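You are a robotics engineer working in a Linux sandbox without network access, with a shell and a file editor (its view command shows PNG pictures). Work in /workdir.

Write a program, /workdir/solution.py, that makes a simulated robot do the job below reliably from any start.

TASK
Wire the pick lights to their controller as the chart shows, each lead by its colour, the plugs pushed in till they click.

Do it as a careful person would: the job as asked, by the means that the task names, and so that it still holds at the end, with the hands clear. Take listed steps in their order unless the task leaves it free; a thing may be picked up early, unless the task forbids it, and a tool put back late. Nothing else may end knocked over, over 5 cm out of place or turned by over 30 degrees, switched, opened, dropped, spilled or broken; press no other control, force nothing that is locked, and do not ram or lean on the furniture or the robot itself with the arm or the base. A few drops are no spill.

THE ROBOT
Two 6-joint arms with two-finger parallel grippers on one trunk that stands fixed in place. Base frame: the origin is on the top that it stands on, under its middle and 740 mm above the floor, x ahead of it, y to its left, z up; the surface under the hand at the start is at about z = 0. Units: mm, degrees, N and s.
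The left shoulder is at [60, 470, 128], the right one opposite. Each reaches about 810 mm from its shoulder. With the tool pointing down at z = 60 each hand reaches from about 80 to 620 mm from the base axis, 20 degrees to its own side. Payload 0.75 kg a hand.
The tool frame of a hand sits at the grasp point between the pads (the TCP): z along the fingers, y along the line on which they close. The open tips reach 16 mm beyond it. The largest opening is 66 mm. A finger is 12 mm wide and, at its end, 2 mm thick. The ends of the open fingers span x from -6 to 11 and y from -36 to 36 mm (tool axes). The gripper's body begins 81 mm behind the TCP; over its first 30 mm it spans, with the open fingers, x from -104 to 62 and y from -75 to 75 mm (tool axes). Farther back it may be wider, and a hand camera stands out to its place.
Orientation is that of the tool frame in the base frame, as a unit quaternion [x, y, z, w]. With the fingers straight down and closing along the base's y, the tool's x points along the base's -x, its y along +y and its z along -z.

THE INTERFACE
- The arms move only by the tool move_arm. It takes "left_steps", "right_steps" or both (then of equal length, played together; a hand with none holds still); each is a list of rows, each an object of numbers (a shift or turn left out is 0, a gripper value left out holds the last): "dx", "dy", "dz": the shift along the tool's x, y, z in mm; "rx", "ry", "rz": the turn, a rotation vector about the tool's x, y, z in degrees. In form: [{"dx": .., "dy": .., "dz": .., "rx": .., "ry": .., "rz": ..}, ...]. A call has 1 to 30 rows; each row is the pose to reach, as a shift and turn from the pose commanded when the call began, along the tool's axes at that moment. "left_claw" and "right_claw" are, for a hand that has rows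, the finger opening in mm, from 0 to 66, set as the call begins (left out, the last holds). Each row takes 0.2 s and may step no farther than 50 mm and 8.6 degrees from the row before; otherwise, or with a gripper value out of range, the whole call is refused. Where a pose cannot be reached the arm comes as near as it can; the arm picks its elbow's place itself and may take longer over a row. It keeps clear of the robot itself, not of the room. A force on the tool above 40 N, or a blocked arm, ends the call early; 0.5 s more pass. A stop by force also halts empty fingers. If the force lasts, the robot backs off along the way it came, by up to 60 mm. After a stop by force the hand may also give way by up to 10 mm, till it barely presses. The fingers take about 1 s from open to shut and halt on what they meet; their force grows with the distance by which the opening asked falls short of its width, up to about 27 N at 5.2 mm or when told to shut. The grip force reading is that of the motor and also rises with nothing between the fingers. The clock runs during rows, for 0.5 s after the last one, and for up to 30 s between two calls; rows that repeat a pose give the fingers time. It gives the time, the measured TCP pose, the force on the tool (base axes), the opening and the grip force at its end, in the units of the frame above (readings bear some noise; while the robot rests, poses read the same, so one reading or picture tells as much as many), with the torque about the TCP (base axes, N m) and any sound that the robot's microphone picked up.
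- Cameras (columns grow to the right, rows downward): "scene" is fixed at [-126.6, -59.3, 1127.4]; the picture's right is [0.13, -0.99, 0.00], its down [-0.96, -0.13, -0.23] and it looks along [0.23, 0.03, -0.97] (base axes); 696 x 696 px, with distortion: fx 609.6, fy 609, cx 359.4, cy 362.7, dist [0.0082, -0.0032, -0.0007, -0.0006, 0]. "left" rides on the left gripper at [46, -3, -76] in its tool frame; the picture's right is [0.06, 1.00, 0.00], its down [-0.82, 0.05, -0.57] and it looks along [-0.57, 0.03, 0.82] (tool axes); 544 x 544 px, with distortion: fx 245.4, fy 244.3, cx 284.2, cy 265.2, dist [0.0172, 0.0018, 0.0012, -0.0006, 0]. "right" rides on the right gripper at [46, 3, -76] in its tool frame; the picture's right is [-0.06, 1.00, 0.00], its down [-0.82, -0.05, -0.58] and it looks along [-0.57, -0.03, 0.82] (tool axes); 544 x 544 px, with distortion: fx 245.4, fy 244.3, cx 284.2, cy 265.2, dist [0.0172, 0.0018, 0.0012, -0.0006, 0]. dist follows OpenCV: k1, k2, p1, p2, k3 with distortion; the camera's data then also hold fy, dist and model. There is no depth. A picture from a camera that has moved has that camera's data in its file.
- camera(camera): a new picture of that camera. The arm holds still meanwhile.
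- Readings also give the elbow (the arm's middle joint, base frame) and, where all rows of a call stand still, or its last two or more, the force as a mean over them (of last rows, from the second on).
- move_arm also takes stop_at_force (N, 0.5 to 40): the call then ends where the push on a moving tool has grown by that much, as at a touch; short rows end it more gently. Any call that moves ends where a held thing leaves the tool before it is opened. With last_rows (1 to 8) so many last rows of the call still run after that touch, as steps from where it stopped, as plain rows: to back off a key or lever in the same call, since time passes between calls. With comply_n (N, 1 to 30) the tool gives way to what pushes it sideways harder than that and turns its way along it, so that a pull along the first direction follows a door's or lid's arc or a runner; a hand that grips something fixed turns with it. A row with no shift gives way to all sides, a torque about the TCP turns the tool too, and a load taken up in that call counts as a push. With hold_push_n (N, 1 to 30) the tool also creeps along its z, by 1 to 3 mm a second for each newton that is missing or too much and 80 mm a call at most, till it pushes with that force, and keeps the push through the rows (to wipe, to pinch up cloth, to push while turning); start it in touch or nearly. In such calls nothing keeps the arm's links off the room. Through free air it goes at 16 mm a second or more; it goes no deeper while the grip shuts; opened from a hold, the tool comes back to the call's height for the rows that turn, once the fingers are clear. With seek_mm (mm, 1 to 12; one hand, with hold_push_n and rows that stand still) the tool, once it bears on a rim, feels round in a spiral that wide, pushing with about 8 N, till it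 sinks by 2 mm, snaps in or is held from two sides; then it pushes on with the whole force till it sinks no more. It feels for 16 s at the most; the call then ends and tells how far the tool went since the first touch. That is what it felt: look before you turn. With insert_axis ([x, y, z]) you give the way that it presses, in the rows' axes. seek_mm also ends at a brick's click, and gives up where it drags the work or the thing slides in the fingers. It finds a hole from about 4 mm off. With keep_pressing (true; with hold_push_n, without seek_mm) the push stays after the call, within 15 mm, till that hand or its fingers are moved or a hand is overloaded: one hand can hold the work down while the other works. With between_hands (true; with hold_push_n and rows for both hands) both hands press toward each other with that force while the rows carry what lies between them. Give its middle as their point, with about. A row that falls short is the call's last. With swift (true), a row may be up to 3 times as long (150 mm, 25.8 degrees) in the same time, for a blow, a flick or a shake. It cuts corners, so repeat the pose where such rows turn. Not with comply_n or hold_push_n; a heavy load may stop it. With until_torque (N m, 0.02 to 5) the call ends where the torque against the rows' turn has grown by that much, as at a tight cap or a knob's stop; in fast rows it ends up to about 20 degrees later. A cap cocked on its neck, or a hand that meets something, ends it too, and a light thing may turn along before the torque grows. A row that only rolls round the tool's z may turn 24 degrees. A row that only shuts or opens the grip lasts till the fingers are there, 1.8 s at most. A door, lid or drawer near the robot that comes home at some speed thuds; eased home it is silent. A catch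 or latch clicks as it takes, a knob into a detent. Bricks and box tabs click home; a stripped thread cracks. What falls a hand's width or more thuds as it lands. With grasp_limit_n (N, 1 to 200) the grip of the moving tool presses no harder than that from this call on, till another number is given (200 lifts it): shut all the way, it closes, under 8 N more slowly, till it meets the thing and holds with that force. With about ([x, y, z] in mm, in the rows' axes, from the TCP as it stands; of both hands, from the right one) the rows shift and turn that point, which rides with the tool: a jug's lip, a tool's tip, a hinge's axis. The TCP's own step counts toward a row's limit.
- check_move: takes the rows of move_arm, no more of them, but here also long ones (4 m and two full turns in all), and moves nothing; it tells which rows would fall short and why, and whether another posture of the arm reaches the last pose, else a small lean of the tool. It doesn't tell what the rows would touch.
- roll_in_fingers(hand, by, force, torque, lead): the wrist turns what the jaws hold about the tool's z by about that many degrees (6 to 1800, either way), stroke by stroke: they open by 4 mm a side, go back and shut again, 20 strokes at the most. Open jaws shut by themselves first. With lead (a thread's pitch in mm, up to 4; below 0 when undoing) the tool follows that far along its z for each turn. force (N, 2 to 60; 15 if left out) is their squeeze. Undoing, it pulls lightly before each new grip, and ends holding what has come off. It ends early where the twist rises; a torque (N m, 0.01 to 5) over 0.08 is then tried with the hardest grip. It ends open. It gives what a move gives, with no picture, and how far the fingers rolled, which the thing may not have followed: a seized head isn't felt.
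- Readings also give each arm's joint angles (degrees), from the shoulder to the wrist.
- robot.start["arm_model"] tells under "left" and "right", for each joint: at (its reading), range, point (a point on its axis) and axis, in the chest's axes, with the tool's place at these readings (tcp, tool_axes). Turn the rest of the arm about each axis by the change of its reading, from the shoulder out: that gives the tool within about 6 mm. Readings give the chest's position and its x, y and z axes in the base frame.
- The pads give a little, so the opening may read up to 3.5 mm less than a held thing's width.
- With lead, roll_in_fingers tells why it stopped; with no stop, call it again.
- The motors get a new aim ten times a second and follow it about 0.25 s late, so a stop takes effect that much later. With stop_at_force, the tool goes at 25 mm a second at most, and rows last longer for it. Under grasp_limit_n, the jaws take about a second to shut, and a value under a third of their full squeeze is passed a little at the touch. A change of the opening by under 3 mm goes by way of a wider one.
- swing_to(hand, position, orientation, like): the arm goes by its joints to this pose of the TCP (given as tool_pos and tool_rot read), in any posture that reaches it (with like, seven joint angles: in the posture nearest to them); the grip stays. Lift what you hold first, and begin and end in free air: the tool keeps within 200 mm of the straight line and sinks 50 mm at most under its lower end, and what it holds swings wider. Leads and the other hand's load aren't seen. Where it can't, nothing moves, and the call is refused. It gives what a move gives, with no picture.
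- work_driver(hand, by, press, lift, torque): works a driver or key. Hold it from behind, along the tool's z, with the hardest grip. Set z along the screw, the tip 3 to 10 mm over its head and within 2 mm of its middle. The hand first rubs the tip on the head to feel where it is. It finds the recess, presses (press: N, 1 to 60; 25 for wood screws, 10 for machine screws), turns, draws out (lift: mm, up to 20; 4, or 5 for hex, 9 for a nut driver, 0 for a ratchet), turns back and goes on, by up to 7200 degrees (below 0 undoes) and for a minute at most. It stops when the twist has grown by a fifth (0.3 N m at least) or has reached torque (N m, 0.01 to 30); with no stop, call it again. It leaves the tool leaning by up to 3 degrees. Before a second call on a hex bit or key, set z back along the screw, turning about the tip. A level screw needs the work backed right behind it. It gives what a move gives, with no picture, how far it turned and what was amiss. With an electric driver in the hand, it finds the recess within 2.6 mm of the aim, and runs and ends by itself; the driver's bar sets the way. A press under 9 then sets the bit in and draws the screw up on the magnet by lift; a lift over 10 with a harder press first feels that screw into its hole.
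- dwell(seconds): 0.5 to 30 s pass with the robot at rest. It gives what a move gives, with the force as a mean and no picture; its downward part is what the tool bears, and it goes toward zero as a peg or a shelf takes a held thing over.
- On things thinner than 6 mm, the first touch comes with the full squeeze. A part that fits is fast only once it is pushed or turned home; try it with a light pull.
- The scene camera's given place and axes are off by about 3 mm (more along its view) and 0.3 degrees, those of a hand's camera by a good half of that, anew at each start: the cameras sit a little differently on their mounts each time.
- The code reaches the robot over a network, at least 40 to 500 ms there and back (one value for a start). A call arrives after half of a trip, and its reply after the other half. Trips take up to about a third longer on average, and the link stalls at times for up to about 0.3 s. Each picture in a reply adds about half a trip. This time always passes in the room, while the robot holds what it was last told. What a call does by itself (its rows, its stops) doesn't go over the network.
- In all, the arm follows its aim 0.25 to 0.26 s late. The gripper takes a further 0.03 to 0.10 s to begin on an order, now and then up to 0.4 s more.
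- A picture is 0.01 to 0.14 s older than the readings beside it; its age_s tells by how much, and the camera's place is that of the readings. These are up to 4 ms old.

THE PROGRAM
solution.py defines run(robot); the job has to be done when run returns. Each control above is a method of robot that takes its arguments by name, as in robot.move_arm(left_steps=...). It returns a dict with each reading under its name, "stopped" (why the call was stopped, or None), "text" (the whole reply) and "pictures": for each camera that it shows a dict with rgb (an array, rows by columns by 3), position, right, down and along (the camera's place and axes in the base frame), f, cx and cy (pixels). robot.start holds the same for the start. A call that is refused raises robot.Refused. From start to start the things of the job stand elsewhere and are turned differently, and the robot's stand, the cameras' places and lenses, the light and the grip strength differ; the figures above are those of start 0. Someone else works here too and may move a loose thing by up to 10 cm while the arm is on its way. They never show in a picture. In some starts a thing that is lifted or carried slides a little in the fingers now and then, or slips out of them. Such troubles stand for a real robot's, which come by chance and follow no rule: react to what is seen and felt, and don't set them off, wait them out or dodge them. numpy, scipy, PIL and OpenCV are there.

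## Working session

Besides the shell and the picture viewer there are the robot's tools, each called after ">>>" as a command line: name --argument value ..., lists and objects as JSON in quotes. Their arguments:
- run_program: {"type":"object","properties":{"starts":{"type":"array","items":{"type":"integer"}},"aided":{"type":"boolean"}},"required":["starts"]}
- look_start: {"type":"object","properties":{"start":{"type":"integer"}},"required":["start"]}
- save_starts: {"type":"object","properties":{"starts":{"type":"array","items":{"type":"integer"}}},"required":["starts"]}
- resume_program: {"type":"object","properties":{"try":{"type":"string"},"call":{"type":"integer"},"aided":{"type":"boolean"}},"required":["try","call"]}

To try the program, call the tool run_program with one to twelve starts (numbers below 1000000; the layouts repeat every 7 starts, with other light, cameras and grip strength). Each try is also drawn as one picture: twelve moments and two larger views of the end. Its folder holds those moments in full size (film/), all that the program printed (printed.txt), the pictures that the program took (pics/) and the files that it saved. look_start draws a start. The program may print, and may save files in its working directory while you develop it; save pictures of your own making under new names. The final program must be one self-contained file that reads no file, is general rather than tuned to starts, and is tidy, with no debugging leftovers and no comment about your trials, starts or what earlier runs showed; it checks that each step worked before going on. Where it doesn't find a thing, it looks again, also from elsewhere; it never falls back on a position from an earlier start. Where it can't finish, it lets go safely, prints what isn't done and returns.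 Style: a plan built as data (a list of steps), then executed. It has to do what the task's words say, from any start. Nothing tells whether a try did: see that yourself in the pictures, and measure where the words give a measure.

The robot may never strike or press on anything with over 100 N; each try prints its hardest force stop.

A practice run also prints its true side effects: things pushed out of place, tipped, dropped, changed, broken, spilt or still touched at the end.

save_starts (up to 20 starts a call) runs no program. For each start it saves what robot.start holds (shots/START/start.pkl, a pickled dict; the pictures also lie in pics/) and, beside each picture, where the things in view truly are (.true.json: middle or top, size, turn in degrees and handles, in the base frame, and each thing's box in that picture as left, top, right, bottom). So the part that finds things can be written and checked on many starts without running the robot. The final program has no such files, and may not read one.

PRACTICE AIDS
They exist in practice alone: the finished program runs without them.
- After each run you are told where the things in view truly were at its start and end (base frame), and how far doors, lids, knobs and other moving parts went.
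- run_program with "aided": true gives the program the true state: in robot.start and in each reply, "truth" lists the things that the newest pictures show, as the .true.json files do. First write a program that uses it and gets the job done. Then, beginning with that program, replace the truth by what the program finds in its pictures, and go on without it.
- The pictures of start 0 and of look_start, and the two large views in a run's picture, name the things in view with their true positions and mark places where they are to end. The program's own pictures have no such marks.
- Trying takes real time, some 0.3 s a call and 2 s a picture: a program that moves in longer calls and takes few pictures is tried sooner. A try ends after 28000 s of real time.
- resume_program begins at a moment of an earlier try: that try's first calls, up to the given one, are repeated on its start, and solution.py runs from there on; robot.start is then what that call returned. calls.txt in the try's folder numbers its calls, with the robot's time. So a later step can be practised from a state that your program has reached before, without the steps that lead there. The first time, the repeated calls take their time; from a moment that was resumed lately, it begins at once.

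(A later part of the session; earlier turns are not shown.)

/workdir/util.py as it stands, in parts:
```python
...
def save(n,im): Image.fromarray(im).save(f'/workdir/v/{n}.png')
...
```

View /workdir/v/s.png

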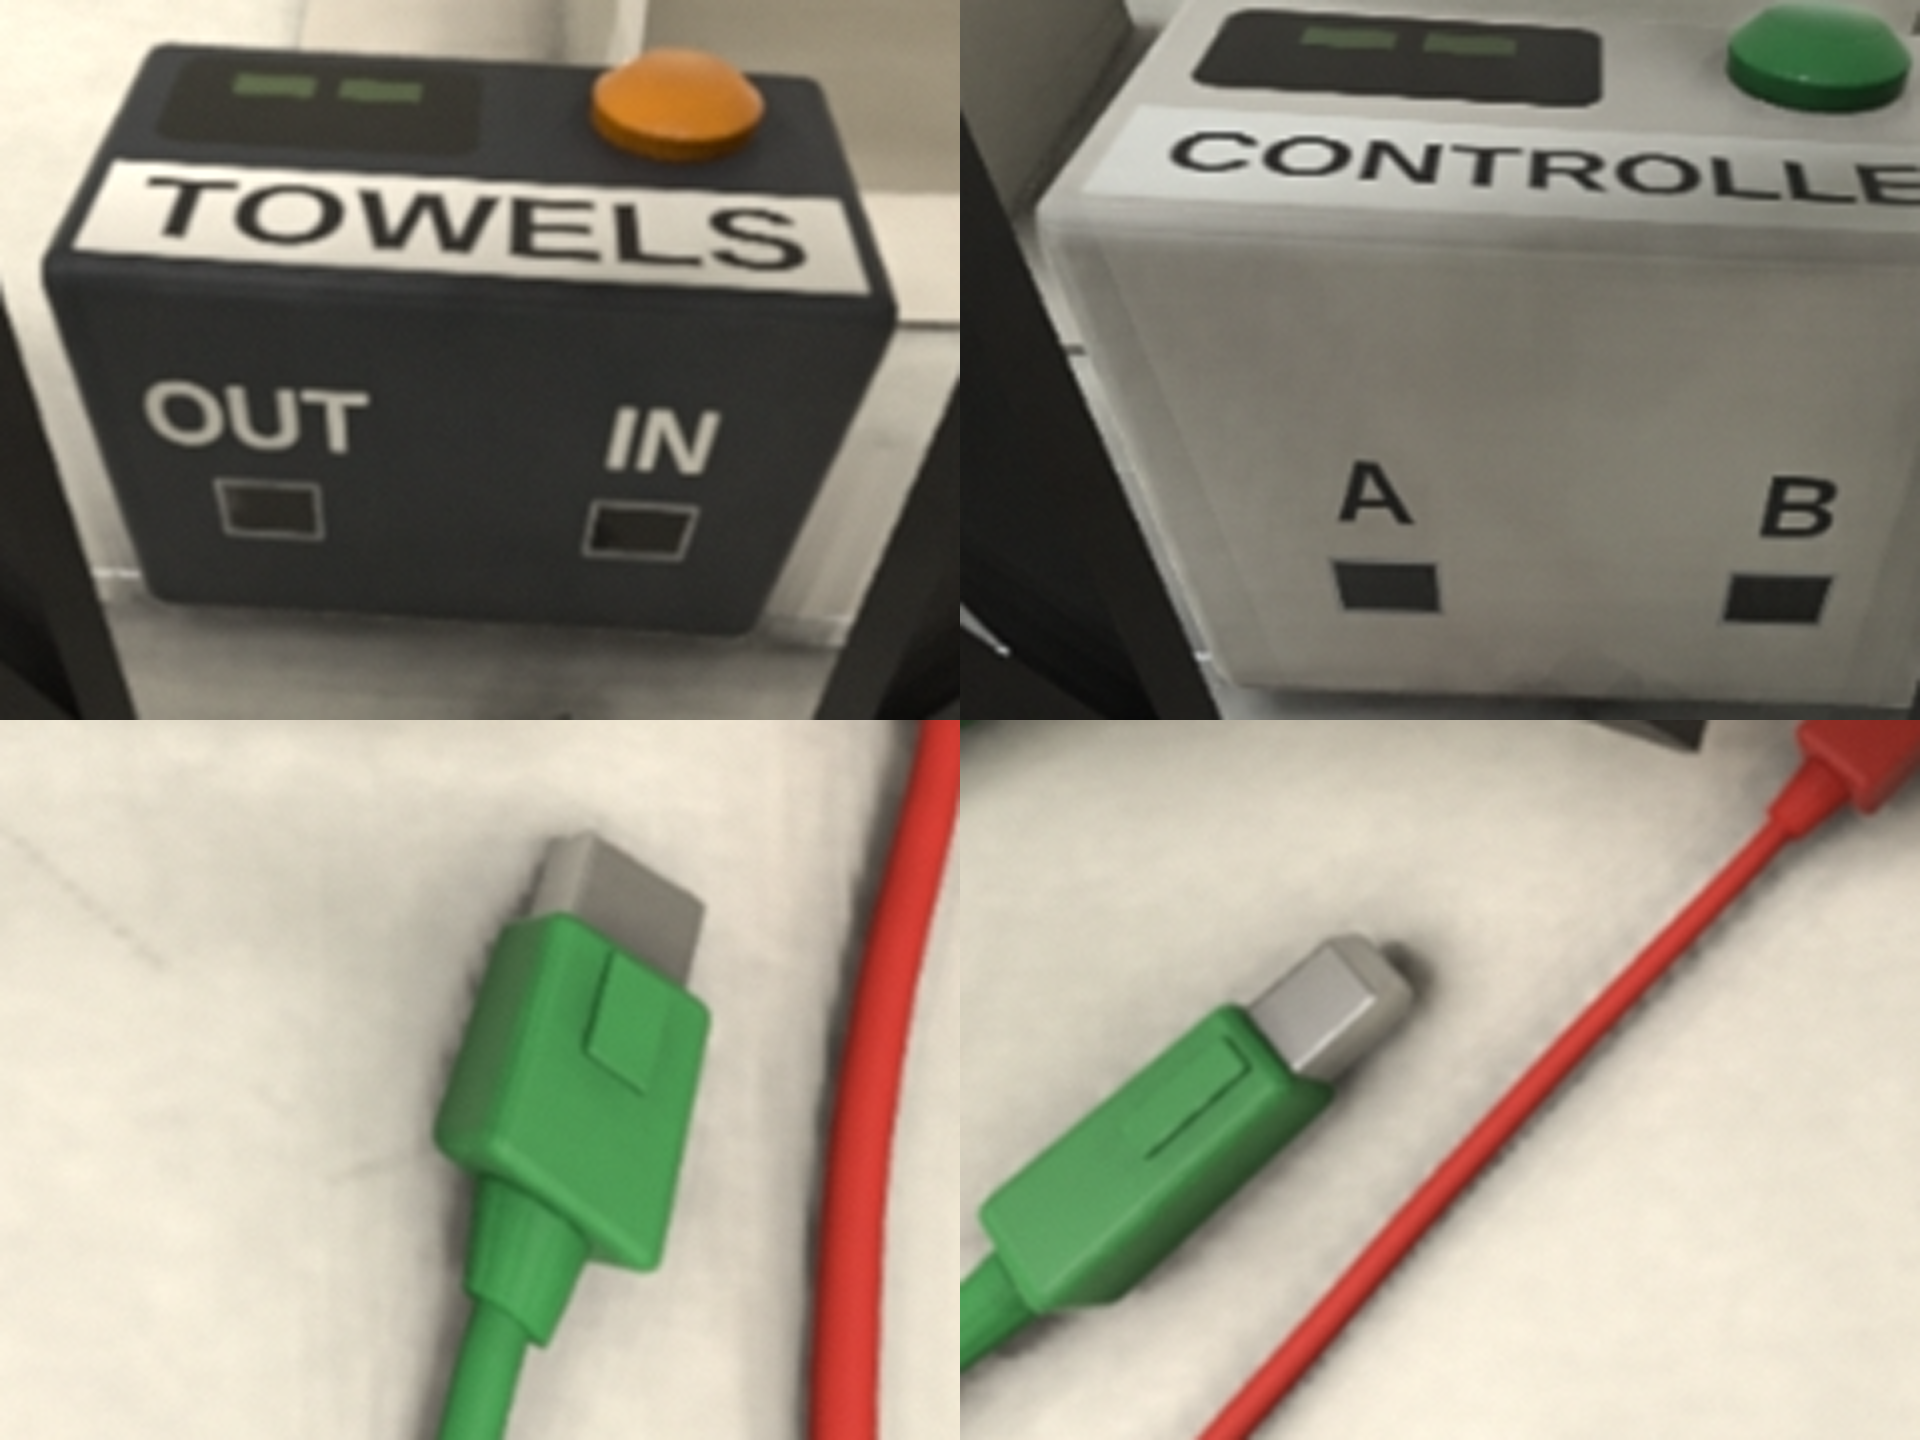

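```bash
cd /workdir; cat > solution.py <<'E'
import numpy as np, pickle, time
from scipy.spatial.transform import Rotation as Rot

def down(yaw=0.0, pitch=0.0):
    return (Rot.from_euler('z', yaw, degrees=True)*Rot.from_euler('y', 180-pitch, degrees=True)).as_matrix()
LOG=[]
class Arm:
    def __init__(s, robot, name):
        s.r, s.n = robot, name
        s.last = robot.start
        s.k = 0
        s.cp, s.cR = s.pose()
    def pose(s):
        return np.array(s.last[s.n+'_tool_pos']), Rot.from_quat(s.last[s.n+'_tool_rot']).as_matrix()
    def go(s, p, R, claw=None, step=30, hold=0):
        p0, R0 = s.cp, s.cR
        d = R0.T@(np.array(p, float)-p0); w = Rot.from_matrix(R0.T@R).as_rotvec(degrees=True)
        n = int(max(1, np.ceil(np.linalg.norm(d)/step), np.ceil(np.linalg.norm(w)/8)))
        rows = [dict(zip(('dx','dy','dz','rx','ry','rz'), map(float, np.r_[d, w]*min(1,(i+1)/n)))) for i in range(n+hold)]
        kw = {s.n+'_steps': rows}
        if claw is not None: kw[s.n+'_claw'] = claw
        s.last = s.r.move_arm(**kw)
        s.cp, s.cR = np.array(p,float), R
        p1, R1 = s.pose()
        LOG.append((s.n, s.cp, s.cR, {k:v for k,v in s.last.items() if k not in ('text','pictures')}))
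        print(s.n, 'to', np.round(p,1), 'err', np.round(p1-p, 1), np.round(Rot.from_matrix(R1@R.T).as_rotvec(degrees=True), 1), s.last['stopped'], 'F', s.last[s.n+'_wrist_force'])

def run(robot):
    L = Arm(robot, 'left')
    L.go([200, 300, 200], down())
    c=np.array([170.,140,90])
    L.go(c, down())
    L.go(c, down(), hold=5)
    for ax in range(3):
        e=np.eye(3)[ax]
        for t in [3,6,9,12,15,12,9,6,3,0,-3,-6,-9,-12,-9,-6,-3,0]:
            L.go(c+e*t, down())
    for ax in range(3):
        e=np.eye(3)[ax]
        for t in [1,2,3,4,3,2,1,0,-1,-2,0]:
            L.go(c, Rot.from_rotvec(e*t,degrees=True).as_matrix()@down())
    pickle.dump((robot.start['arm_model'],LOG),open('log.pkl','wb'))
E
```

```text
(no output)
```

>>> run_program --starts '[0,1,2]'

```text
start 0: the program ran to its end; ended at 97 s after 90 calls; force stops 0; side effects: none; picture: runs/004_start0/film.png
truly, at the start (base frame, mm): red lead middle [108.0, -5.0, 3.0]; red plug middle [208.0, -21.0, 7.0], turned -125.0 degrees; red plug middle [156.0, -95.0, 7.0], turned -125.0 degrees; green lead middle [88.0, 129.0, 3.0]; green plug middle [196.0, 131.0, 7.0], turned -125.0 degrees; green plug middle [145.0, 57.0, 7.0], turned -125.0 degrees; blue lead middle [-29.0, 234.0, 3.0]; blue plug middle [69.0, 261.0, 7.0], turned -101.0 degrees; blue plug middle [51.0, 173.0, 7.0], turned -101.0 degrees; yellow lead middle [-12.0, -167.0, 3.0]; yellow plug middle [89.0, -150.0, 7.0], turned -106.0 degrees; yellow plug middle [63.0, -236.0, 7.0], turned -106.0 degrees; clip box middle [180.0, 600.0, 9.0], turned -95.0 degrees; wiring chart middle [434.0, -16.0, 131.0], turned -87.0 degrees; soap box middle [50.0, 600.0, 9.0], turned -86.0 degrees
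truly, at the end (base frame, mm): red lead middle [108.0, -5.0, 3.0]; red plug middle [208.0, -21.0, 7.0], turned -125.0 degrees; red plug middle [156.0, -95.0, 7.0], turned -125.0 degrees; green lead middle [88.0, 129.0, 3.0]; green plug middle [196.0, 131.0, 7.0], turned -125.0 degrees; green plug middle [145.0, 57.0, 7.0], turned -125.0 degrees; blue lead middle [-29.0, 234.0, 3.0]; blue plug middle [69.0, 261.0, 7.0], turned -101.0 degrees; blue plug middle [51.0, 173.0, 7.0], turned -101.0 degrees; yellow lead middle [-12.0, -167.0, 3.0]; yellow plug middle [89.0, -150.0, 7.0], turned -106.0 degrees; yellow plug middle [63.0, -236.0, 7.0], turned -106.0 degrees; wiring chart middle [434.0, -16.0, 131.0], turned -87.0 degrees
 [ 1.  -0.7  0.3] None F [1.6, -0.8, 0.8]
left to [170. 140.  90.] err [ 1.9  1.4 -5. ] [ 1.6 -0.6  0.3] None F [1.9, -4.9, -0.2]
left to [170. 140.  90.] err [ 1.9  0.6 -6.3] [ 1.5 -0.6  0.2] None F [1.6, -6.1, -0.1]
left to [170. 140.  90.] err [ 1.3  1.4 -6.9] [ 1.5 -0.5  0.1] None F [1.2, -4.5, -0.8]
left to [170. 140.  90.] err [ 1.8 -0.1 -6.2] [ 1.6 -0.5  0. ] None F [1.5, -5.1, 0.4]
left to [170. 140.  90.] err [ 2.  -0.2 -6.9] [ 1.7 -0.3 -0.1] None F [1.2, -5.7, -1.1]
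left to [170. 140.  90.] err [ 2.4  2.9 -4. ] [ 0.8 -0.5  0.2] None F [-1.0, 3.4, -0.3]
left to [170. 140.  90.] err [ 0.5  2.3 -3.6] [ 0.8 -1.  -0. ] None F [-0.8, 2.9, -1.8]
left to [170. 140.  90.] err [ 1.6  2.4 -2.3] [ 0.9 -0.9 -0. ] None F [-0.9, 4.4, -2.0]
left to [170. 140.  90.] err [ 1.8  2.3 -2.2] [ 0.6 -1.1 -0.1] None F [-0.8, 0.9, 0.1]
left to [170. 140.  90.] err [ 1.2  3.1 -3.1] [ 0.7 -0.9 -0.1] None F [-1.1, 4.0, -0.4]
left to [170. 140.  90.] err [ 2.6  3.3 -3.2] [ 0.9 -0.5  0.1] None F [-0.7, 0.8, 1.1]
left to [170. 140.  90.] err [ 2.2  3.1 -3.4] [ 1.  -0.1  0.2] None F [0.4, 0.4, 0.6]
left to [170. 140.  90.] err [ 2.9  1.5 -3.7] [ 0.8 -0.3  0.3] None F [1.0, -2.8, -0.1]
left to [170. 140.  90.] err [ 2.5  1.8 -3.9] [ 1.3 -0.3  0.5] None F [2.1, -3.9, -0.2]
left to [170. 140.  90.] err [ 3.   1.6 -5.3] [ 1.3 -0.1  0.2] None F [1.6, -4.6, 0.0]
left to [170. 140.  90.] err [ 3.2  1.3 -5.6] [ 1.3 -0.2  0.3] None F [1.8, -4.9, -0.6]
left to [170. 140.  90.] err [ 1.   2.4 -5.5] [ 1.3 -0.8  0. ] None F [-0.5, -0.3, -1.9]
left to [170. 140.  90.] err [ 0.9  2.3 -5.4] [ 1.1 -0.4 -0.5] None F [-0.3, -0.3, -2.1]
left to [170. 140.  90.] err [ 1.   2.3 -5.3] [ 1.3 -0.6 -0.1] None F [1.5, -3.7, -1.1]
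left to [170. 140.  90.] err [ 0.8  2.3 -5.2] [ 1.2 -0.3 -0.5] None F [0.5, -2.1, -1.4]
left to [170. 140.  90.] err [ 1.4  2.2 -5.1] [ 1.2 -0.4  0.2] None F [1.0, -2.7, 0.0]
left to [170. 140.  90.] err [ 2.2  2.9 -5. ] [ 1.3 -0.5  0.7] None F [-0.8, 2.7, -1.5]
left to [170. 140.  90.] err [ 1.7  2.6 -4.9] [ 1.3 -0.3  0.2] None F [0.0, -0.9, -0.4]
left to [170. 140.  90.] err [ 1.8  2.2 -4.7] [ 1.1 -0.4  0.5] None F [0.8, -1.4, -0.5]
left to [170. 140.  90.] err [ 1.5  2.4 -4.6] [ 1.1 -0.3  0. ] None F [-2.2, 2.7, -1.5]
left to [170. 140.  90.] err [ 2.   1.6 -4.6] [ 0.9 -0.5  0.4] None F [0.8, -3.6, -0.8]
left to [170. 140.  90.] err [ 1.7  1.4 -4.5] [ 0.9 -0.5  0.5] None F [-0.6, -0.1, -0.7]
left to [170. 140.  90.] err [ 1.7  1.4 -4.5] [ 0.9 -0.6  0.1] None F [0.1, 0.2, 0.1]

start 1: the program ran to its end; ended at 76 s after 90 calls; force stops 0; side effects: none; picture: runs/004_start1/film.png
truly, at the start (base frame, mm): red lead middle [113.0, -224.0, 3.0]; red plug middle [207.0, -185.0, 7.0], turned -94.0 degrees; red plug middle [201.0, -275.0, 7.0], turned -94.0 degrees; green lead middle [66.0, 87.0, 3.0]; green plug middle [168.0, 97.0, 7.0], turned -111.0 degrees; green plug middle [135.0, 13.0, 7.0], turned -111.0 degrees; blue lead middle [69.0, 258.0, 3.0]; blue plug middle [170.0, 275.0, 7.0], turned -107.0 degrees; blue plug middle [143.0, 189.0, 7.0], turned -107.0 degrees; yellow lead middle [16.0, -290.0, 4.0]; yellow plug middle [113.0, -257.0, 7.0], turned -97.0 degrees; yellow plug middle [102.0, -346.0, 7.0], turned -97.0 degrees; clip box middle [180.0, 600.0, 9.0], turned -95.0 degrees
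truly, at the end (base frame, mm): red lead middle [113.0, -224.0, 3.0]; red plug middle [207.0, -185.0, 7.0], turned -94.0 degrees; red plug middle [201.0, -275.0, 7.0], turned -94.0 degrees; green lead middle [66.0, 87.0, 3.0]; green plug middle [168.0, 97.0, 7.0], turned -111.0 degrees; green plug middle [135.0, 13.0, 7.0], turned -111.0 degrees; blue lead middle [69.0, 258.0, 3.0]; blue plug middle [170.0, 275.0, 7.0], turned -107.0 degrees; blue plug middle [143.0, 189.0, 7.0], turned -107.0 degrees; yellow lead middle [16.0, -290.0, 4.0]; yellow plug middle [113.0, -257.0, 7.0], turned -97.0 degrees; yellow plug middle [102.0, -346.0, 7.0], turned -97.0 degrees; wiring chart middle [405.0, 75.0, 131.0], turned -86.0 degrees
] [ 1.  -0.6  0.1] None F [0.2, -0.9, 0.5]
left to [170. 140.  90.] err [ 3.2  0.7 -5.2] [ 1.3 -0.6  0.1] None F [2.0, -4.7, -0.2]
left to [170. 140.  90.] err [ 2.9  0.3 -6.1] [ 1.3 -0.5  0.1] None F [1.8, -7.1, 0.2]
left to [170. 140.  90.] err [ 2.9  0.2 -6.4] [ 1.3 -0.5  0.1] None F [2.3, -7.3, -0.7]
left to [170. 140.  90.] err [ 3.   0.4 -5.8] [ 1.7 -0.3  0. ] None F [2.3, -6.2, -0.6]
left to [170. 140.  90.] err [ 3.   0.3 -6.2] [ 1.5 -0.7  0. ] None F [1.8, -5.7, -0.9]
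left to [170. 140.  90.] err [ 2.9  4.4 -5.4] [ 0.8 -0.6  0. ] None F [-1.6, 1.9, -2.5]
left to [170. 140.  90.] err [ 1.6  3.2 -3.6] [ 0.7 -1.1 -0.1] None F [-2.4, 5.0, -1.1]
left to [170. 140.  90.] err [ 1.4  3.5 -3.5] [ 0.9 -1.  -0.1] None F [-1.8, 5.7, -0.6]
left to [170. 140.  90.] err [ 1.9  3.4 -3.1] [ 0.6 -0.8  0.3] None F [-1.4, 5.3, -0.6]
left to [170. 140.  90.] err [ 1.3  3.  -3.4] [ 0.6 -1.   0.2] None F [-2.4, 4.9, -1.3]
left to [170. 140.  90.] err [ 3.   2.7 -3.4] [ 0.6 -0.7  0.3] None F [0.0, 1.1, 0.9]
left to [170. 140.  90.] err [ 3.2  1.7 -3.5] [ 0.6 -0.4  0.2] None F [0.3, -0.7, 0.3]
left to [170. 140.  90.] err [ 3.1  0.7 -3.4] [ 0.7 -0.5  0.3] None F [0.6, -2.9, 0.6]
left to [170. 140.  90.] err [ 3.   0.3 -3.3] [ 0.8 -0.2  0.2] None F [1.3, -4.2, 0.6]
left to [170. 140.  90.] err [ 3.2  0.  -4.2] [ 1.1 -0.5  0.4] None F [0.8, -5.1, -0.8]
left to [170. 140.  90.] err [ 3.3  1.4 -6.4] [ 1.3 -0.3  0.3] None F [1.3, -5.5, -0.4]
left to [170. 140.  90.] err [ 2.2  3.3 -6.1] [ 1.4 -0.9 -0.1] None F [-1.7, 1.9, -0.7]
left to [170. 140.  90.] err [ 1.3  2.7 -6.4] [ 1.3 -0.7 -0.4] None F [-0.3, 1.6, -1.8]
left to [170. 140.  90.] err [ 1.7  2.7 -6.3] [ 1.2 -0.3 -0.2] None F [0.4, 0.3, -1.7]
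left to [170. 140.  90.] err [ 2.   2.7 -6.1] [ 1.2 -0.4 -0.3] None F [0.4, -1.5, -1.7]
left to [170. 140.  90.] err [ 2.2  2.8 -6. ] [ 1.2 -0.5 -0.2] None F [-0.1, -1.3, -0.3]
left to [170. 140.  90.] err [ 2.5  2.8 -5.9] [ 1.2 -0.7  0.6] None F [0.1, -2.6, 0.0]
left to [170. 140.  90.] err [ 1.9  3.8 -5.7] [ 1.4 -0.4  0.3] None F [-0.7, 2.9, -2.5]
left to [170. 140.  90.] err [ 2.1  3.7 -5.6] [ 1.4 -0.4  0.7] None F [0.4, 0.1, -1.0]
left to [170. 140.  90.] err [ 2.4  3.7 -5.4] [ 1.4 -0.6  0.6] None F [-0.4, -0.3, -1.2]
left to [170. 140.  90.] err [ 1.8  3.3 -5.3] [ 1.3 -0.5  0.2] None F [-0.5, 0.7, -1.3]
left to [170. 140.  90.] err [ 1.9  2.7 -5.2] [ 1.1 -0.6  0.6] None F [0.0, -0.7, -0.7]
left to [170. 140.  90.] err [ 2.4  2.2 -5.2] [ 1.  -0.7  0. ] None F [1.4, -2.6, -0.1]

start 2: the program ran to its end; ended at 81 s after 90 calls; force stops 0; side effects: none; picture: runs/004_start2/film.png
truly, at the start (base frame, mm): red lead middle [35.0, -101.0, 3.0]; red plug middle [113.0, -36.0, 7.0], turned -77.0 degrees; red plug middle [134.0, -124.0, 7.0], turned -77.0 degrees; green lead middle [96.0, 133.0, 3.0]; green plug middle [197.0, 148.0, 7.0], turned -108.0 degrees; green plug middle [170.0, 62.0, 7.0], turned -108.0 degrees; blue lead middle [84.0, 243.0, 3.0]; blue plug middle [176.0, 286.0, 7.0], turned -91.0 degrees; blue plug middle [175.0, 196.0, 7.0], turned -91.0 degrees; yellow lead middle [40.0, -272.0, 3.0]; yellow plug middle [133.0, -231.0, 7.0], turned -93.0 degrees; yellow plug middle [130.0, -321.0, 7.0], turned -93.0 degrees; wiring chart middle [483.0, -22.0, 131.0], turned -96.0 degrees
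truly, at the end (base frame, mm): red lead middle [35.0, -101.0, 3.0]; red plug middle [113.0, -36.0, 7.0], turned -77.0 degrees; red plug middle [134.0, -124.0, 7.0], turned -77.0 degrees; green lead middle [96.0, 133.0, 3.0]; green plug middle [197.0, 148.0, 7.0], turned -108.0 degrees; green plug middle [170.0, 62.0, 7.0], turned -108.0 degrees; blue lead middle [84.0, 243.0, 3.0]; blue plug middle [176.0, 286.0, 7.0], turned -91.0 degrees; blue plug middle [175.0, 196.0, 7.0], turned -91.0 degrees; yellow lead middle [40.0, -272.0, 3.0]; yellow plug middle [133.0, -231.0, 7.0], turned -93.0 degrees; yellow plug middle [130.0, -321.0, 7.0], turned -93.0 degrees; wiring chart middle [483.0, -22.0, 131.0], turned -96.0 degrees
r [-0.2  0.3  1.5] [ 0.2 -0.1 -0. ] None F [-0.2, -0.8, 0.7]
left to [170. 140.  90.] err [-0.7 -1.  -1.5] [0.3 0.  0. ] None F [0.9, -5.3, 0.0]
left to [170. 140.  90.] err [-0.3 -0.8 -2. ] [ 0.4 -0.2 -0.1] None F [1.9, -5.7, -0.2]
left to [170. 140.  90.] err [-0.2 -1.2 -2.1] [ 0.3 -0.1 -0.2] None F [2.2, -5.9, -0.9]
left to [170. 140.  90.] err [ 0.  -0.6 -1.7] [ 0.3 -0.1  0.1] None F [1.6, -6.4, -1.0]
left to [170. 140.  90.] err [ 0.1 -1.1 -1.4] [ 0.4 -0.1  0.1] None F [2.4, -6.6, -0.3]
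left to [170. 140.  90.] err [ 0.1  2.4 -0.2] [-0.5 -0.1  0.2] None F [-1.6, 4.7, -2.2]
left to [170. 140.  90.] err [-1.   1.2  0.6] [-0.3 -0.3  0.2] None F [-0.8, 4.2, -1.2]
left to [170. 140.  90.] err [-1.2  1.9  0.7] [-0.5 -0.6  0.2] None F [-1.6, 4.5, -1.0]
left to [170. 140.  90.] err [-1.7  1.2  0.4] [-0.3 -0.5  0. ] None F [-1.6, 4.0, -0.8]
left to [170. 140.  90.] err [-1.   1.9  1. ] [-0.2 -0.6  0. ] None F [-1.9, 4.0, -1.0]
left to [170. 140.  90.] err [-0.2  1.6  1.1] [-0.1 -0.1  0. ] None F [0.8, 0.4, 0.6]
left to [170. 140.  90.] err [0.1 1.2 1. ] [0.  0.1 0. ] None F [0.4, -0.5, 0.7]
left to [170. 140.  90.] err [-0.1  0.  -0.2] [-0.1  0.  -0.1] None F [1.8, -4.8, 0.2]
left to [170. 140.  90.] err [-0.1 -0.9 -0.4] [ 0.   0.  -0.1] None F [2.3, -5.5, 0.8]
left to [170. 140.  90.] err [-0.2 -0.4 -1.4] [ 0.3 -0.  -0.1] None F [1.7, -4.6, -0.8]
left to [170. 140.  90.] err [ 0.  -1.  -1.4] [ 0.2  0.2 -0.1] None F [2.3, -6.0, -0.3]
left to [170. 140.  90.] err [-1.  -0.4 -1.5] [-0.1 -0.3 -0.2] None F [0.8, -2.3, -1.5]
left to [170. 140.  90.] err [-0.5  0.3 -1.5] [ 0.  -0.2 -0.2] None F [0.9, -2.3, -2.9]
left to [170. 140.  90.] err [-0.8  0.7 -1.3] [ 0.1 -0.1 -0.4] None F [0.4, -1.4, -2.2]
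left to [170. 140.  90.] err [-1.3  0.5 -1.2] [ 0.1  0.1 -0.3] None F [0.4, -1.1, -1.1]
left to [170. 140.  90.] err [-1.1  1.  -1.1] [ 0.2  0.  -0.4] None F [-1.3, 2.1, -2.4]
left to [170. 140.  90.] err [-0.8  0.3 -1. ] [ 0.  -0.1  0.2] None F [0.3, -2.0, -0.9]
left to [170. 140.  90.] err [-0.8  0.7 -0.9] [ 0.1 -0.1  0.3] None F [0.3, 0.1, -0.9]
left to [170. 140.  90.] err [-1.2  0.6 -0.8] [0.1 0.  0.3] None F [0.0, -0.9, -1.3]
left to [170. 140.  90.] err [-0.9  0.6 -0.7] [0.1 0.  0.5] None F [-0.7, 2.9, -1.2]
left to [170. 140.  90.] err [-0.4  0.6 -0.6] [ 0.1 -0.1  0.3] None F [-0.1, 2.4, -2.2]
left to [170. 140.  90.] err [-0.8  0.4 -0.5] [0.  0.  0.2] None F [0.5, -1.5, -0.2]
left to [170. 140.  90.] err [-0.4  0.5 -0.4] [ 0.1 -0.1 -0.1] None F [-1.4, 1.7, -1.2]
```

```bash
cd /workdir; ls -t runs | head -4; cat runs/*4_start0/printed.txt
```

```text
004_start0
004_start2
004_start1
003_start0
left to [200 300 200] err [ 1.8  0.2 -0.9] [0.5 0.  0.1] None F [1.6, -2.6, 2.5]
left to [170. 140.  90.] err [ 0.   4.5 -1.6] [ 1.1 -0.3  0.1] None F [-1.5, 4.0, 0.6]
left to [170. 140.  90.] err [ 0.5  3.6 -1.8] [ 1.  -0.3  0.1] None F [-0.5, 3.7, 0.4]
left to [173. 140.  90.] err [-1.3  3.6 -2.3] [ 1.  -0.3  0.1] None F [-1.5, 3.4, 0.7]
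left to [176. 140.  90.] err [-1.   3.4 -3. ] [ 1.1 -0.3  0.1] None F [-1.0, 3.8, 0.7]
left to [179. 140.  90.] err [-0.5  4.  -3.3] [ 1.  -0.3  0.1] None F [-1.5, 3.6, -1.0]
left to [182. 140.  90.] err [-1.2  3.2 -3. ] [ 1.  -0.3  0.1] None F [-2.0, 3.3, 0.6]
left to [185. 140.  90.] err [-1.   3.  -2.8] [ 1.  -0.3  0.1] None F [-2.0, 4.2, 0.1]
left to [182. 140.  90.] err [ 2.   2.8 -2.7] [ 0.9 -0.3  0.2] None F [1.3, 1.5, 0.6]
left to [179. 140.  90.] err [ 3.1  2.1 -2.6] [ 0.9 -0.3  0.1] None F [0.6, 1.4, 0.1]
left to [176. 140.  90.] err [ 3.   1.1 -2.6] [ 0.9 -0.5  0.1] None F [0.6, -1.9, 0.3]
left to [173. 140.  90.] err [ 3.5  0.3 -2.8] [ 0.9 -0.5  0.1] None F [1.7, -3.5, 0.1]
left to [170. 140.  90.] err [ 2.8  0.8 -3.9] [ 1.1 -0.3  0.2] None F [1.5, -3.5, 1.1]
left to [167. 140.  90.] err [ 3.7  0.9 -4.8] [ 1.3 -0.3  0.1] None F [1.9, -4.1, -0.2]
left to [164. 140.  90.] err [ 2.9  1.4 -5.6] [ 1.5 -0.3  0.1] None F [1.4, -4.4, -0.5]
left to [161. 140.  90.] err [ 3.3  1.6 -6. ] [ 1.6 -0.3  0.1] None F [2.6, -6.0, 0.1]
left to [158. 140.  90.] err [ 3.4  1.9 -6.4] [ 1.6 -0.3  0.1] None F [2.0, -6.2, -0.7]
left to [161. 140.  90.] err [ 0.3  2.  -6.3] [ 1.6 -0.3  0.1] None F [0.9, -3.3, -0.8]
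left to [164. 140.  90.] err [ 0.   2.7 -6.1] [ 1.6 -0.3  0.1] None F [0.6, -0.2, -1.3]
left to [167. 140.  90.] err [-0.2  3.5 -5.8] [ 1.5 -0.3  0.1] None F [-0.1, 0.6, -1.1]
left to [170. 140.  90.] err [-0.8  4.  -5.9] [ 1.5 -0.3  0.1] None F [-1.2, 1.8, -2.6]
left to [170. 143.  90.] err [ 0.   1.2 -5.6] [ 1.5 -0.3  0.1] None F [0.0, -2.1, -0.1]
left to [170. 146.  90.] err [ 0.8  0.7 -6.1] [ 1.5 -0.3  0.1] None F [2.4, -5.0, 0.1]
left to [170. 149.  90.] err [ 0.8  0.1 -6.1] [ 1.6 -0.3  0.1] None F [1.3, -6.1, 0.4]
left to [170. 152.  90.] err [ 0.7  0.3 -5.8] [ 1.5 -0.3  0.1] None F [1.2, -6.2, -0.2]
left to [170. 155.  90.] err [ 1.3  0.5 -5.6] [ 1.5 -0.3  0.1] None F [1.5, -5.3, -0.8]
left to [170. 152.  90.] err [ 1.2  3.6 -5.6] [ 1.5 -0.3  0.1] None F [-0.1, 0.6, -1.4]
left to [170. 149.  90.] err [ 1.9  4.  -3.5] [ 1.1 -0.5  0.1] None F [-1.4, 4.5, -0.4]
left to [170. 146.  90.] err [ 2.1  4.5 -2.7] [ 0.9 -0.5  0.1] None F [-1.1, 3.8, -0.4]
left to [170. 143.  90.] err [ 1.8  4.3 -2.6] [ 0.7 -0.6  0.1] None F [-0.9, 4.9, -1.4]
left to [170. 140.  90.] err [ 2.7  3.8 -2.7] [ 0.7 -0.6  0.1] None F [-1.2, 3.8, -0.4]
left to [170. 137.  90.] err [ 2.9  3.8 -2.7] [ 0.8 -0.6  0.1] None F [-1.0, 4.9, 0.0]
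left to [170. 134.  90.] err [ 2.5  4.2 -3.4] [ 0.8 -0.6  0.1] None F [-1.0, 4.2, -1.8]
left to [170. 131.  90.] err [ 3.1  4.1 -3.1] [ 0.8 -0.6  0.1] None F [-1.6, 5.1, -1.0]
left to [170. 128.  90.] err [ 2.8  3.4 -3.1] [ 0.8 -0.6  0.1] None F [-1.6, 4.7, -1.3]
left to [170. 131.  90.] err [ 2.9  0.3 -3.1] [ 0.8 -0.6  0.1] None F [0.8, -3.2, 0.4]
left to [170. 134.  90.] err [ 2.   0.5 -5.4] [ 1.4 -0.3  0.1] None F [1.2, -5.5, 0.7]
left to [170. 137.  90.] err [ 0.9  1.1 -6.6] [ 1.6 -0.3  0.1] None F [1.0, -4.8, -0.4]
left to [170. 140.  90.] err [ 0.6  0.3 -5.8] [ 1.6 -0.3  0.1] None F [0.4, -5.3, 0.1]
left to [170. 140.  93.] err [ 1.5  0.9 -7.3] [ 1.4 -0.5  0.1] None F [1.0, -3.1, -2.6]
left to [170. 140.  96.] err [ 0.9  2.6 -9.3] [ 1.8 -0.2  0.1] None F [-0.6, -0.7, -3.7]
left to [170. 140.  99.] err [ 1.   2.9 -9.4] [ 1.8 -0.3  0.1] None F [-0.6, -0.7, -3.4]
left to [170. 140. 102.] err [  1.1   2.6 -10.1] [ 1.9 -0.2  0.1] None F [0.2, 0.1, -4.0]
left to [170. 140. 105.] err [ 1.1  2.8 -9.7] [ 1.8 -0.3  0.1] None F [-0.3, 0.1, -4.0]
left to [170. 140. 102.] err [ 1.2  2.4 -6.4] [ 1.7 -0.3  0.1] None F [0.9, -2.9, -1.0]
left to [170. 140.  99.] err [ 1.9  0.8 -3.9] [ 1.1 -0.5  0.1] None F [1.4, -4.1, 0.5]
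left to [170. 140.  96.] err [ 1.8  0.5 -2.2] [ 0.9 -0.5  0.1] None F [0.4, -2.8, 2.2]
left to [170. 140.  93.] err [ 1.7  1.2 -1.7] [ 0.8 -0.6  0.1] None F [0.6, -0.8, 2.0]
left to [170. 140.  90.] err [1.9 0.5 0.6] [ 0.6 -0.7  0.1] None F [-0.1, 0.3, 2.1]
left to [170. 140.  87.] err [2.  0.8 1.3] [ 0.5 -0.7  0.1] None F [-0.3, 0.3, 2.9]
left to [170. 140.  84.] err [2.1 0.7 1.6] [ 0.5 -0.7  0.1] None F [-0.2, -1.1, 2.8]
left to [170. 140.  81.] err [1.9 1.  0.6] [ 0.5 -0.7  0.1] None F [-0.6, -0.5, 2.6]
left to [170. 140.  78.] err [2.2 0.2 1.6] [ 0.5 -0.7  0.1] None F [0.0, -0.5, 2.4]
left to [170. 140.  81.] err [ 2.2  0.5 -1.7] [ 0.5 -0.7  0.1] None F [0.1, 0.1, -0.4]
left to [170. 140.  84.] err [ 1.5  2.4 -4.9] [ 1.1 -0.5  0.1] None F [-1.2, 2.1, -0.9]
left to [170. 140.  87.] err [ 1.5  2.9 -6.7] [ 1.4 -0.5  0.1] None F [-1.6, 0.8, -2.2]
left to [170. 140.  90.] err [ 1.2  3.6 -8.6] [ 1.7 -0.3  0.1] None F [-0.8, -0.4, -3.6]
left to [170. 140.  90.] err [ 1.6  3.7 -5.8] [ 1.1 -0.3  0.2] None F [-0.7, -0.1, -3.2]
left to [170. 140.  90.] err [ 2.5  2.8 -2.6] [ 0.3 -0.5  0.2] None F [-0.7, 3.8, -0.7]
left to [170. 140.  90.] err [ 2.3  3.7 -2.7] [ 0.6 -0.5  0.2] None F [-1.6, 4.7, -0.3]
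left to [170. 140.  90.] err [ 2.2  3.7 -3. ] [ 0.4 -0.6  0.3] None F [-1.4, 3.6, -1.2]
left to [170. 140.  90.] err [ 2.2  2.2 -2.7] [ 1.  -0.7  0.3] None F [1.6, -0.8, 0.8]
left to [170. 140.  90.] err [ 1.9  1.4 -5. ] [ 1.6 -0.6  0.3] None F [1.9, -4.9, -0.2]
left to [170. 140.  90.] err [ 1.9  0.6 -6.3] [ 1.5 -0.6  0.2] None F [1.6, -6.1, -0.1]
left to [170. 140.  90.] err [ 1.3  1.4 -6.9] [ 1.5 -0.5  0.1] None F [1.2, -4.5, -0.8]
left to [170. 140.  90.] err [ 1.8 -0.1 -6.2] [ 1.6 -0.5  0. ] None F [1.5, -5.1, 0.4]
left to [170. 140.  90.] err [ 2.  -0.2 -6.9] [ 1.7 -0.3 -0.1] None F [1.2, -5.7, -1.1]
left to [170. 140.  90.] err [ 2.4  2.9 -4. ] [ 0.8 -0.5  0.2] None F [-1.0, 3.4, -0.3]
left to [170. 140.  90.] err [ 0.5  2.3 -3.6] [ 0.8 -1.  -0. ] None F [-0.8, 2.9, -1.8]
left to [170. 140.  90.] err [ 1.6  2.4 -2.3] [ 0.9 -0.9 -0. ] None F [-0.9, 4.4, -2.0]
left to [170. 140.  90.] err [ 1.8  2.3 -2.2] [ 0.6 -1.1 -0.1] None F [-0.8, 0.9, 0.1]
left to [170. 140.  90.] err [ 1.2  3.1 -3.1] [ 0.7 -0.9 -0.1] None F [-1.1, 4.0, -0.4]
left to [170. 140.  90.] err [ 2.6  3.3 -3.2] [ 0.9 -0.5  0.1] None F [-0.7, 0.8, 1.1]
left to [170. 140.  90.] err [ 2.2  3.1 -3.4] [ 1.  -0.1  0.2] None F [0.4, 0.4, 0.6]
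left to [170. 140.  90.] err [ 2.9  1.5 -3.7] [ 0.8 -0.3  0.3] None F [1.0, -2.8, -0.1]
left to [170. 140.  90.] err [ 2.5  1.8 -3.9] [ 1.3 -0.3  0.5] None F [2.1, -3.9, -0.2]
left to [170. 140.  90.] err [ 3.   1.6 -5.3] [ 1.3 -0.1  0.2] None F [1.6, -4.6, 0.0]
left to [170. 140.  90.] err [ 3.2  1.3 -5.6] [ 1.3 -0.2  0.3] None F [1.8, -4.9, -0.6]
left to [170. 140.  90.] err [ 1.   2.4 -5.5] [ 1.3 -0.8  0. ] None F [-0.5, -0.3, -1.9]
left to [170. 140.  90.] err [ 0.9  2.3 -5.4] [ 1.1 -0.4 -0.5] None F [-0.3, -0.3, -2.1]
left to [170. 140.  90.] err [ 1.   2.3 -5.3] [ 1.3 -0.6 -0.1] None F [1.5, -3.7, -1.1]
left to [170. 140.  90.] err [ 0.8  2.3 -5.2] [ 1.2 -0.3 -0.5] None F [0.5, -2.1, -1.4]
left to [170. 140.  90.] err [ 1.4  2.2 -5.1] [ 1.2 -0.4  0.2] None F [1.0, -2.7, 0.0]
left to [170. 140.  90.] err [ 2.2  2.9 -5. ] [ 1.3 -0.5  0.7] None F [-0.8, 2.7, -1.5]
left to [170. 140.  90.] err [ 1.7  2.6 -4.9] [ 1.3 -0.3  0.2] None F [0.0, -0.9, -0.4]
left to [170. 140.  90.] err [ 1.8  2.2 -4.7] [ 1.1 -0.4  0.5] None F [0.8, -1.4, -0.5]
left to [170. 140.  90.] err [ 1.5  2.4 -4.6] [ 1.1 -0.3  0. ] None F [-2.2, 2.7, -1.5]
left to [170. 140.  90.] err [ 2.   1.6 -4.6] [ 0.9 -0.5  0.4] None F [0.8, -3.6, -0.8]
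left to [170. 140.  90.] err [ 1.7  1.4 -4.5] [ 0.9 -0.5  0.5] None F [-0.6, -0.1, -0.7]
left to [170. 140.  90.] err [ 1.7  1.4 -4.5] [ 0.9 -0.6  0.1] None F [0.1, 0.2, 0.1]
```

```bash
cd /workdir; cat > kin.py <<'E'
import numpy as np
from scipy.spatial.transform import Rotation as Rot
class Kin:
    def __init__(s,m,chest=(0,0,128.)):
        idx=[0,1,3,4,5,6]; s.idx=idx
        s.q0=np.array(m['at'])[idx]; s.P=np.array(m['point'])[idx]+chest; s.A=np.array(m['axis'])[idx]
        s.A/=np.linalg.norm(s.A,axis=1)[:,None]
        s.p=np.array(m['tcp'])+chest; s.R=Rot.from_matrix(np.array(m['tool_axes']).T).as_matrix()
    def fk(s,q):
        R=np.eye(3); t=np.zeros(3); ax=[]; pt=[]
        for a,P,d in zip(s.A,s.P,q-s.q0):
            ax.append(R@a); pt.append(R@P+t)
            Q=Rot.from_rotvec(a*d,degrees=True).as_matrix()
            t=t+R@(P-Q@P); R=R@Q
        p=R@s.p+t
        J=np.array([np.r_[np.radians(np.cross(a,p-P)),a] for a,P in zip(ax,pt)]).T
        return p,R@s.R,J
    def ik(s,p,R,q):
        q=np.array(q,float)
        for i in range(30):
            p1,R1,J=s.fk(q)
            e=np.r_[p-p1,Rot.from_matrix(R@R1.T).as_rotvec(degrees=True)]
            dq=np.linalg.solve(J,e); q+=dq/max(1,np.abs(dq).max()/15)
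            if np.abs(dq).max()<1e-4: break
        return q
E
cat > an1.py <<'E'
from kin import *
import pickle
from PIL import Image, ImageDraw
im=Image.new('RGB',(1800,1200),'white'); D=ImageDraw.Draw(im)
for s in range(3):
    m,LOG=pickle.load(open(f'runs/004_start{s}/log.pkl','rb'))
    K=Kin(m['left']); rows=[]; res=[]
    for n,cp,cR,r in LOG[2:]:
        qm=np.array(r['left_joint angles'])[K.idx]
        p=np.array(r['left_tool_pos']); R=Rot.from_quat(r['left_tool_rot']).as_matrix()
        q=K.ik(p,R,qm); qc=K.ik(cp,cR,qm); rows.append((q,qc,qm)); res.append(q-qm)
    rows=np.array(rows); print(s,'ik-reading',np.round(np.mean(res,0),2),np.round(np.std(res,0),3))
    e=rows[:,1]-rows[:,0]; print(' cmd-meas pct',np.round(np.percentile(e,10,0),2),np.round(np.percentile(e,90,0),2))
    for j in range(6):
        x=rows[:,0,j]-rows[:,0,j].mean(); y=e[:,j]
        pts=[(150+300*j+a*35,200+400*s-b*130) for a,b in zip(x,y)]
        D.line([(300*j,200+400*s),(300*j+300,200+400*s)],'gray'); D.line(pts,'blue')
        for a,b in pts: D.ellipse([a-2,b-2,a+2,b+2],'red')
im.save('v/s.png')
E
python3 an1.py; python3 -c "import matplotlib" 
```

```text
0 ik-reading [ 0.   -0.01  0.01 -0.01  0.    0.  ] [0.044 0.041 0.048 0.059 0.07  0.068]
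 cmd-meas pct [-0.36 -1.29 -0.52  0.72 -0.49 -0.89] [ 0.19 -0.04  0.39  1.03  0.12 -0.3 ]
1 ik-reading [ 0.02  0.01 -0.01 -0.01  0.01  0.04] [0.045 0.05  0.047 0.057 0.064 0.068]
 cmd-meas pct [-0.17 -1.29 -0.71  0.69 -0.32 -0.79] [ 0.24  0.03  0.43  1.07  0.23 -0.23]
2 ik-reading [ 0.01 -0.02  0.01 -0.03  0.01  0.02] [0.039 0.044 0.048 0.045 0.054 0.072]
 cmd-meas pct [-0.29 -0.45 -0.73 -0.01 -0.09 -0.48] [0.04 0.7  0.28 0.25 0.55 0.08]Traceback (most recent call last):
  File "<string>", line 1, in <module>
    import matplotlib
ModuleNotFoundError: No module named 'matplotlib'
```

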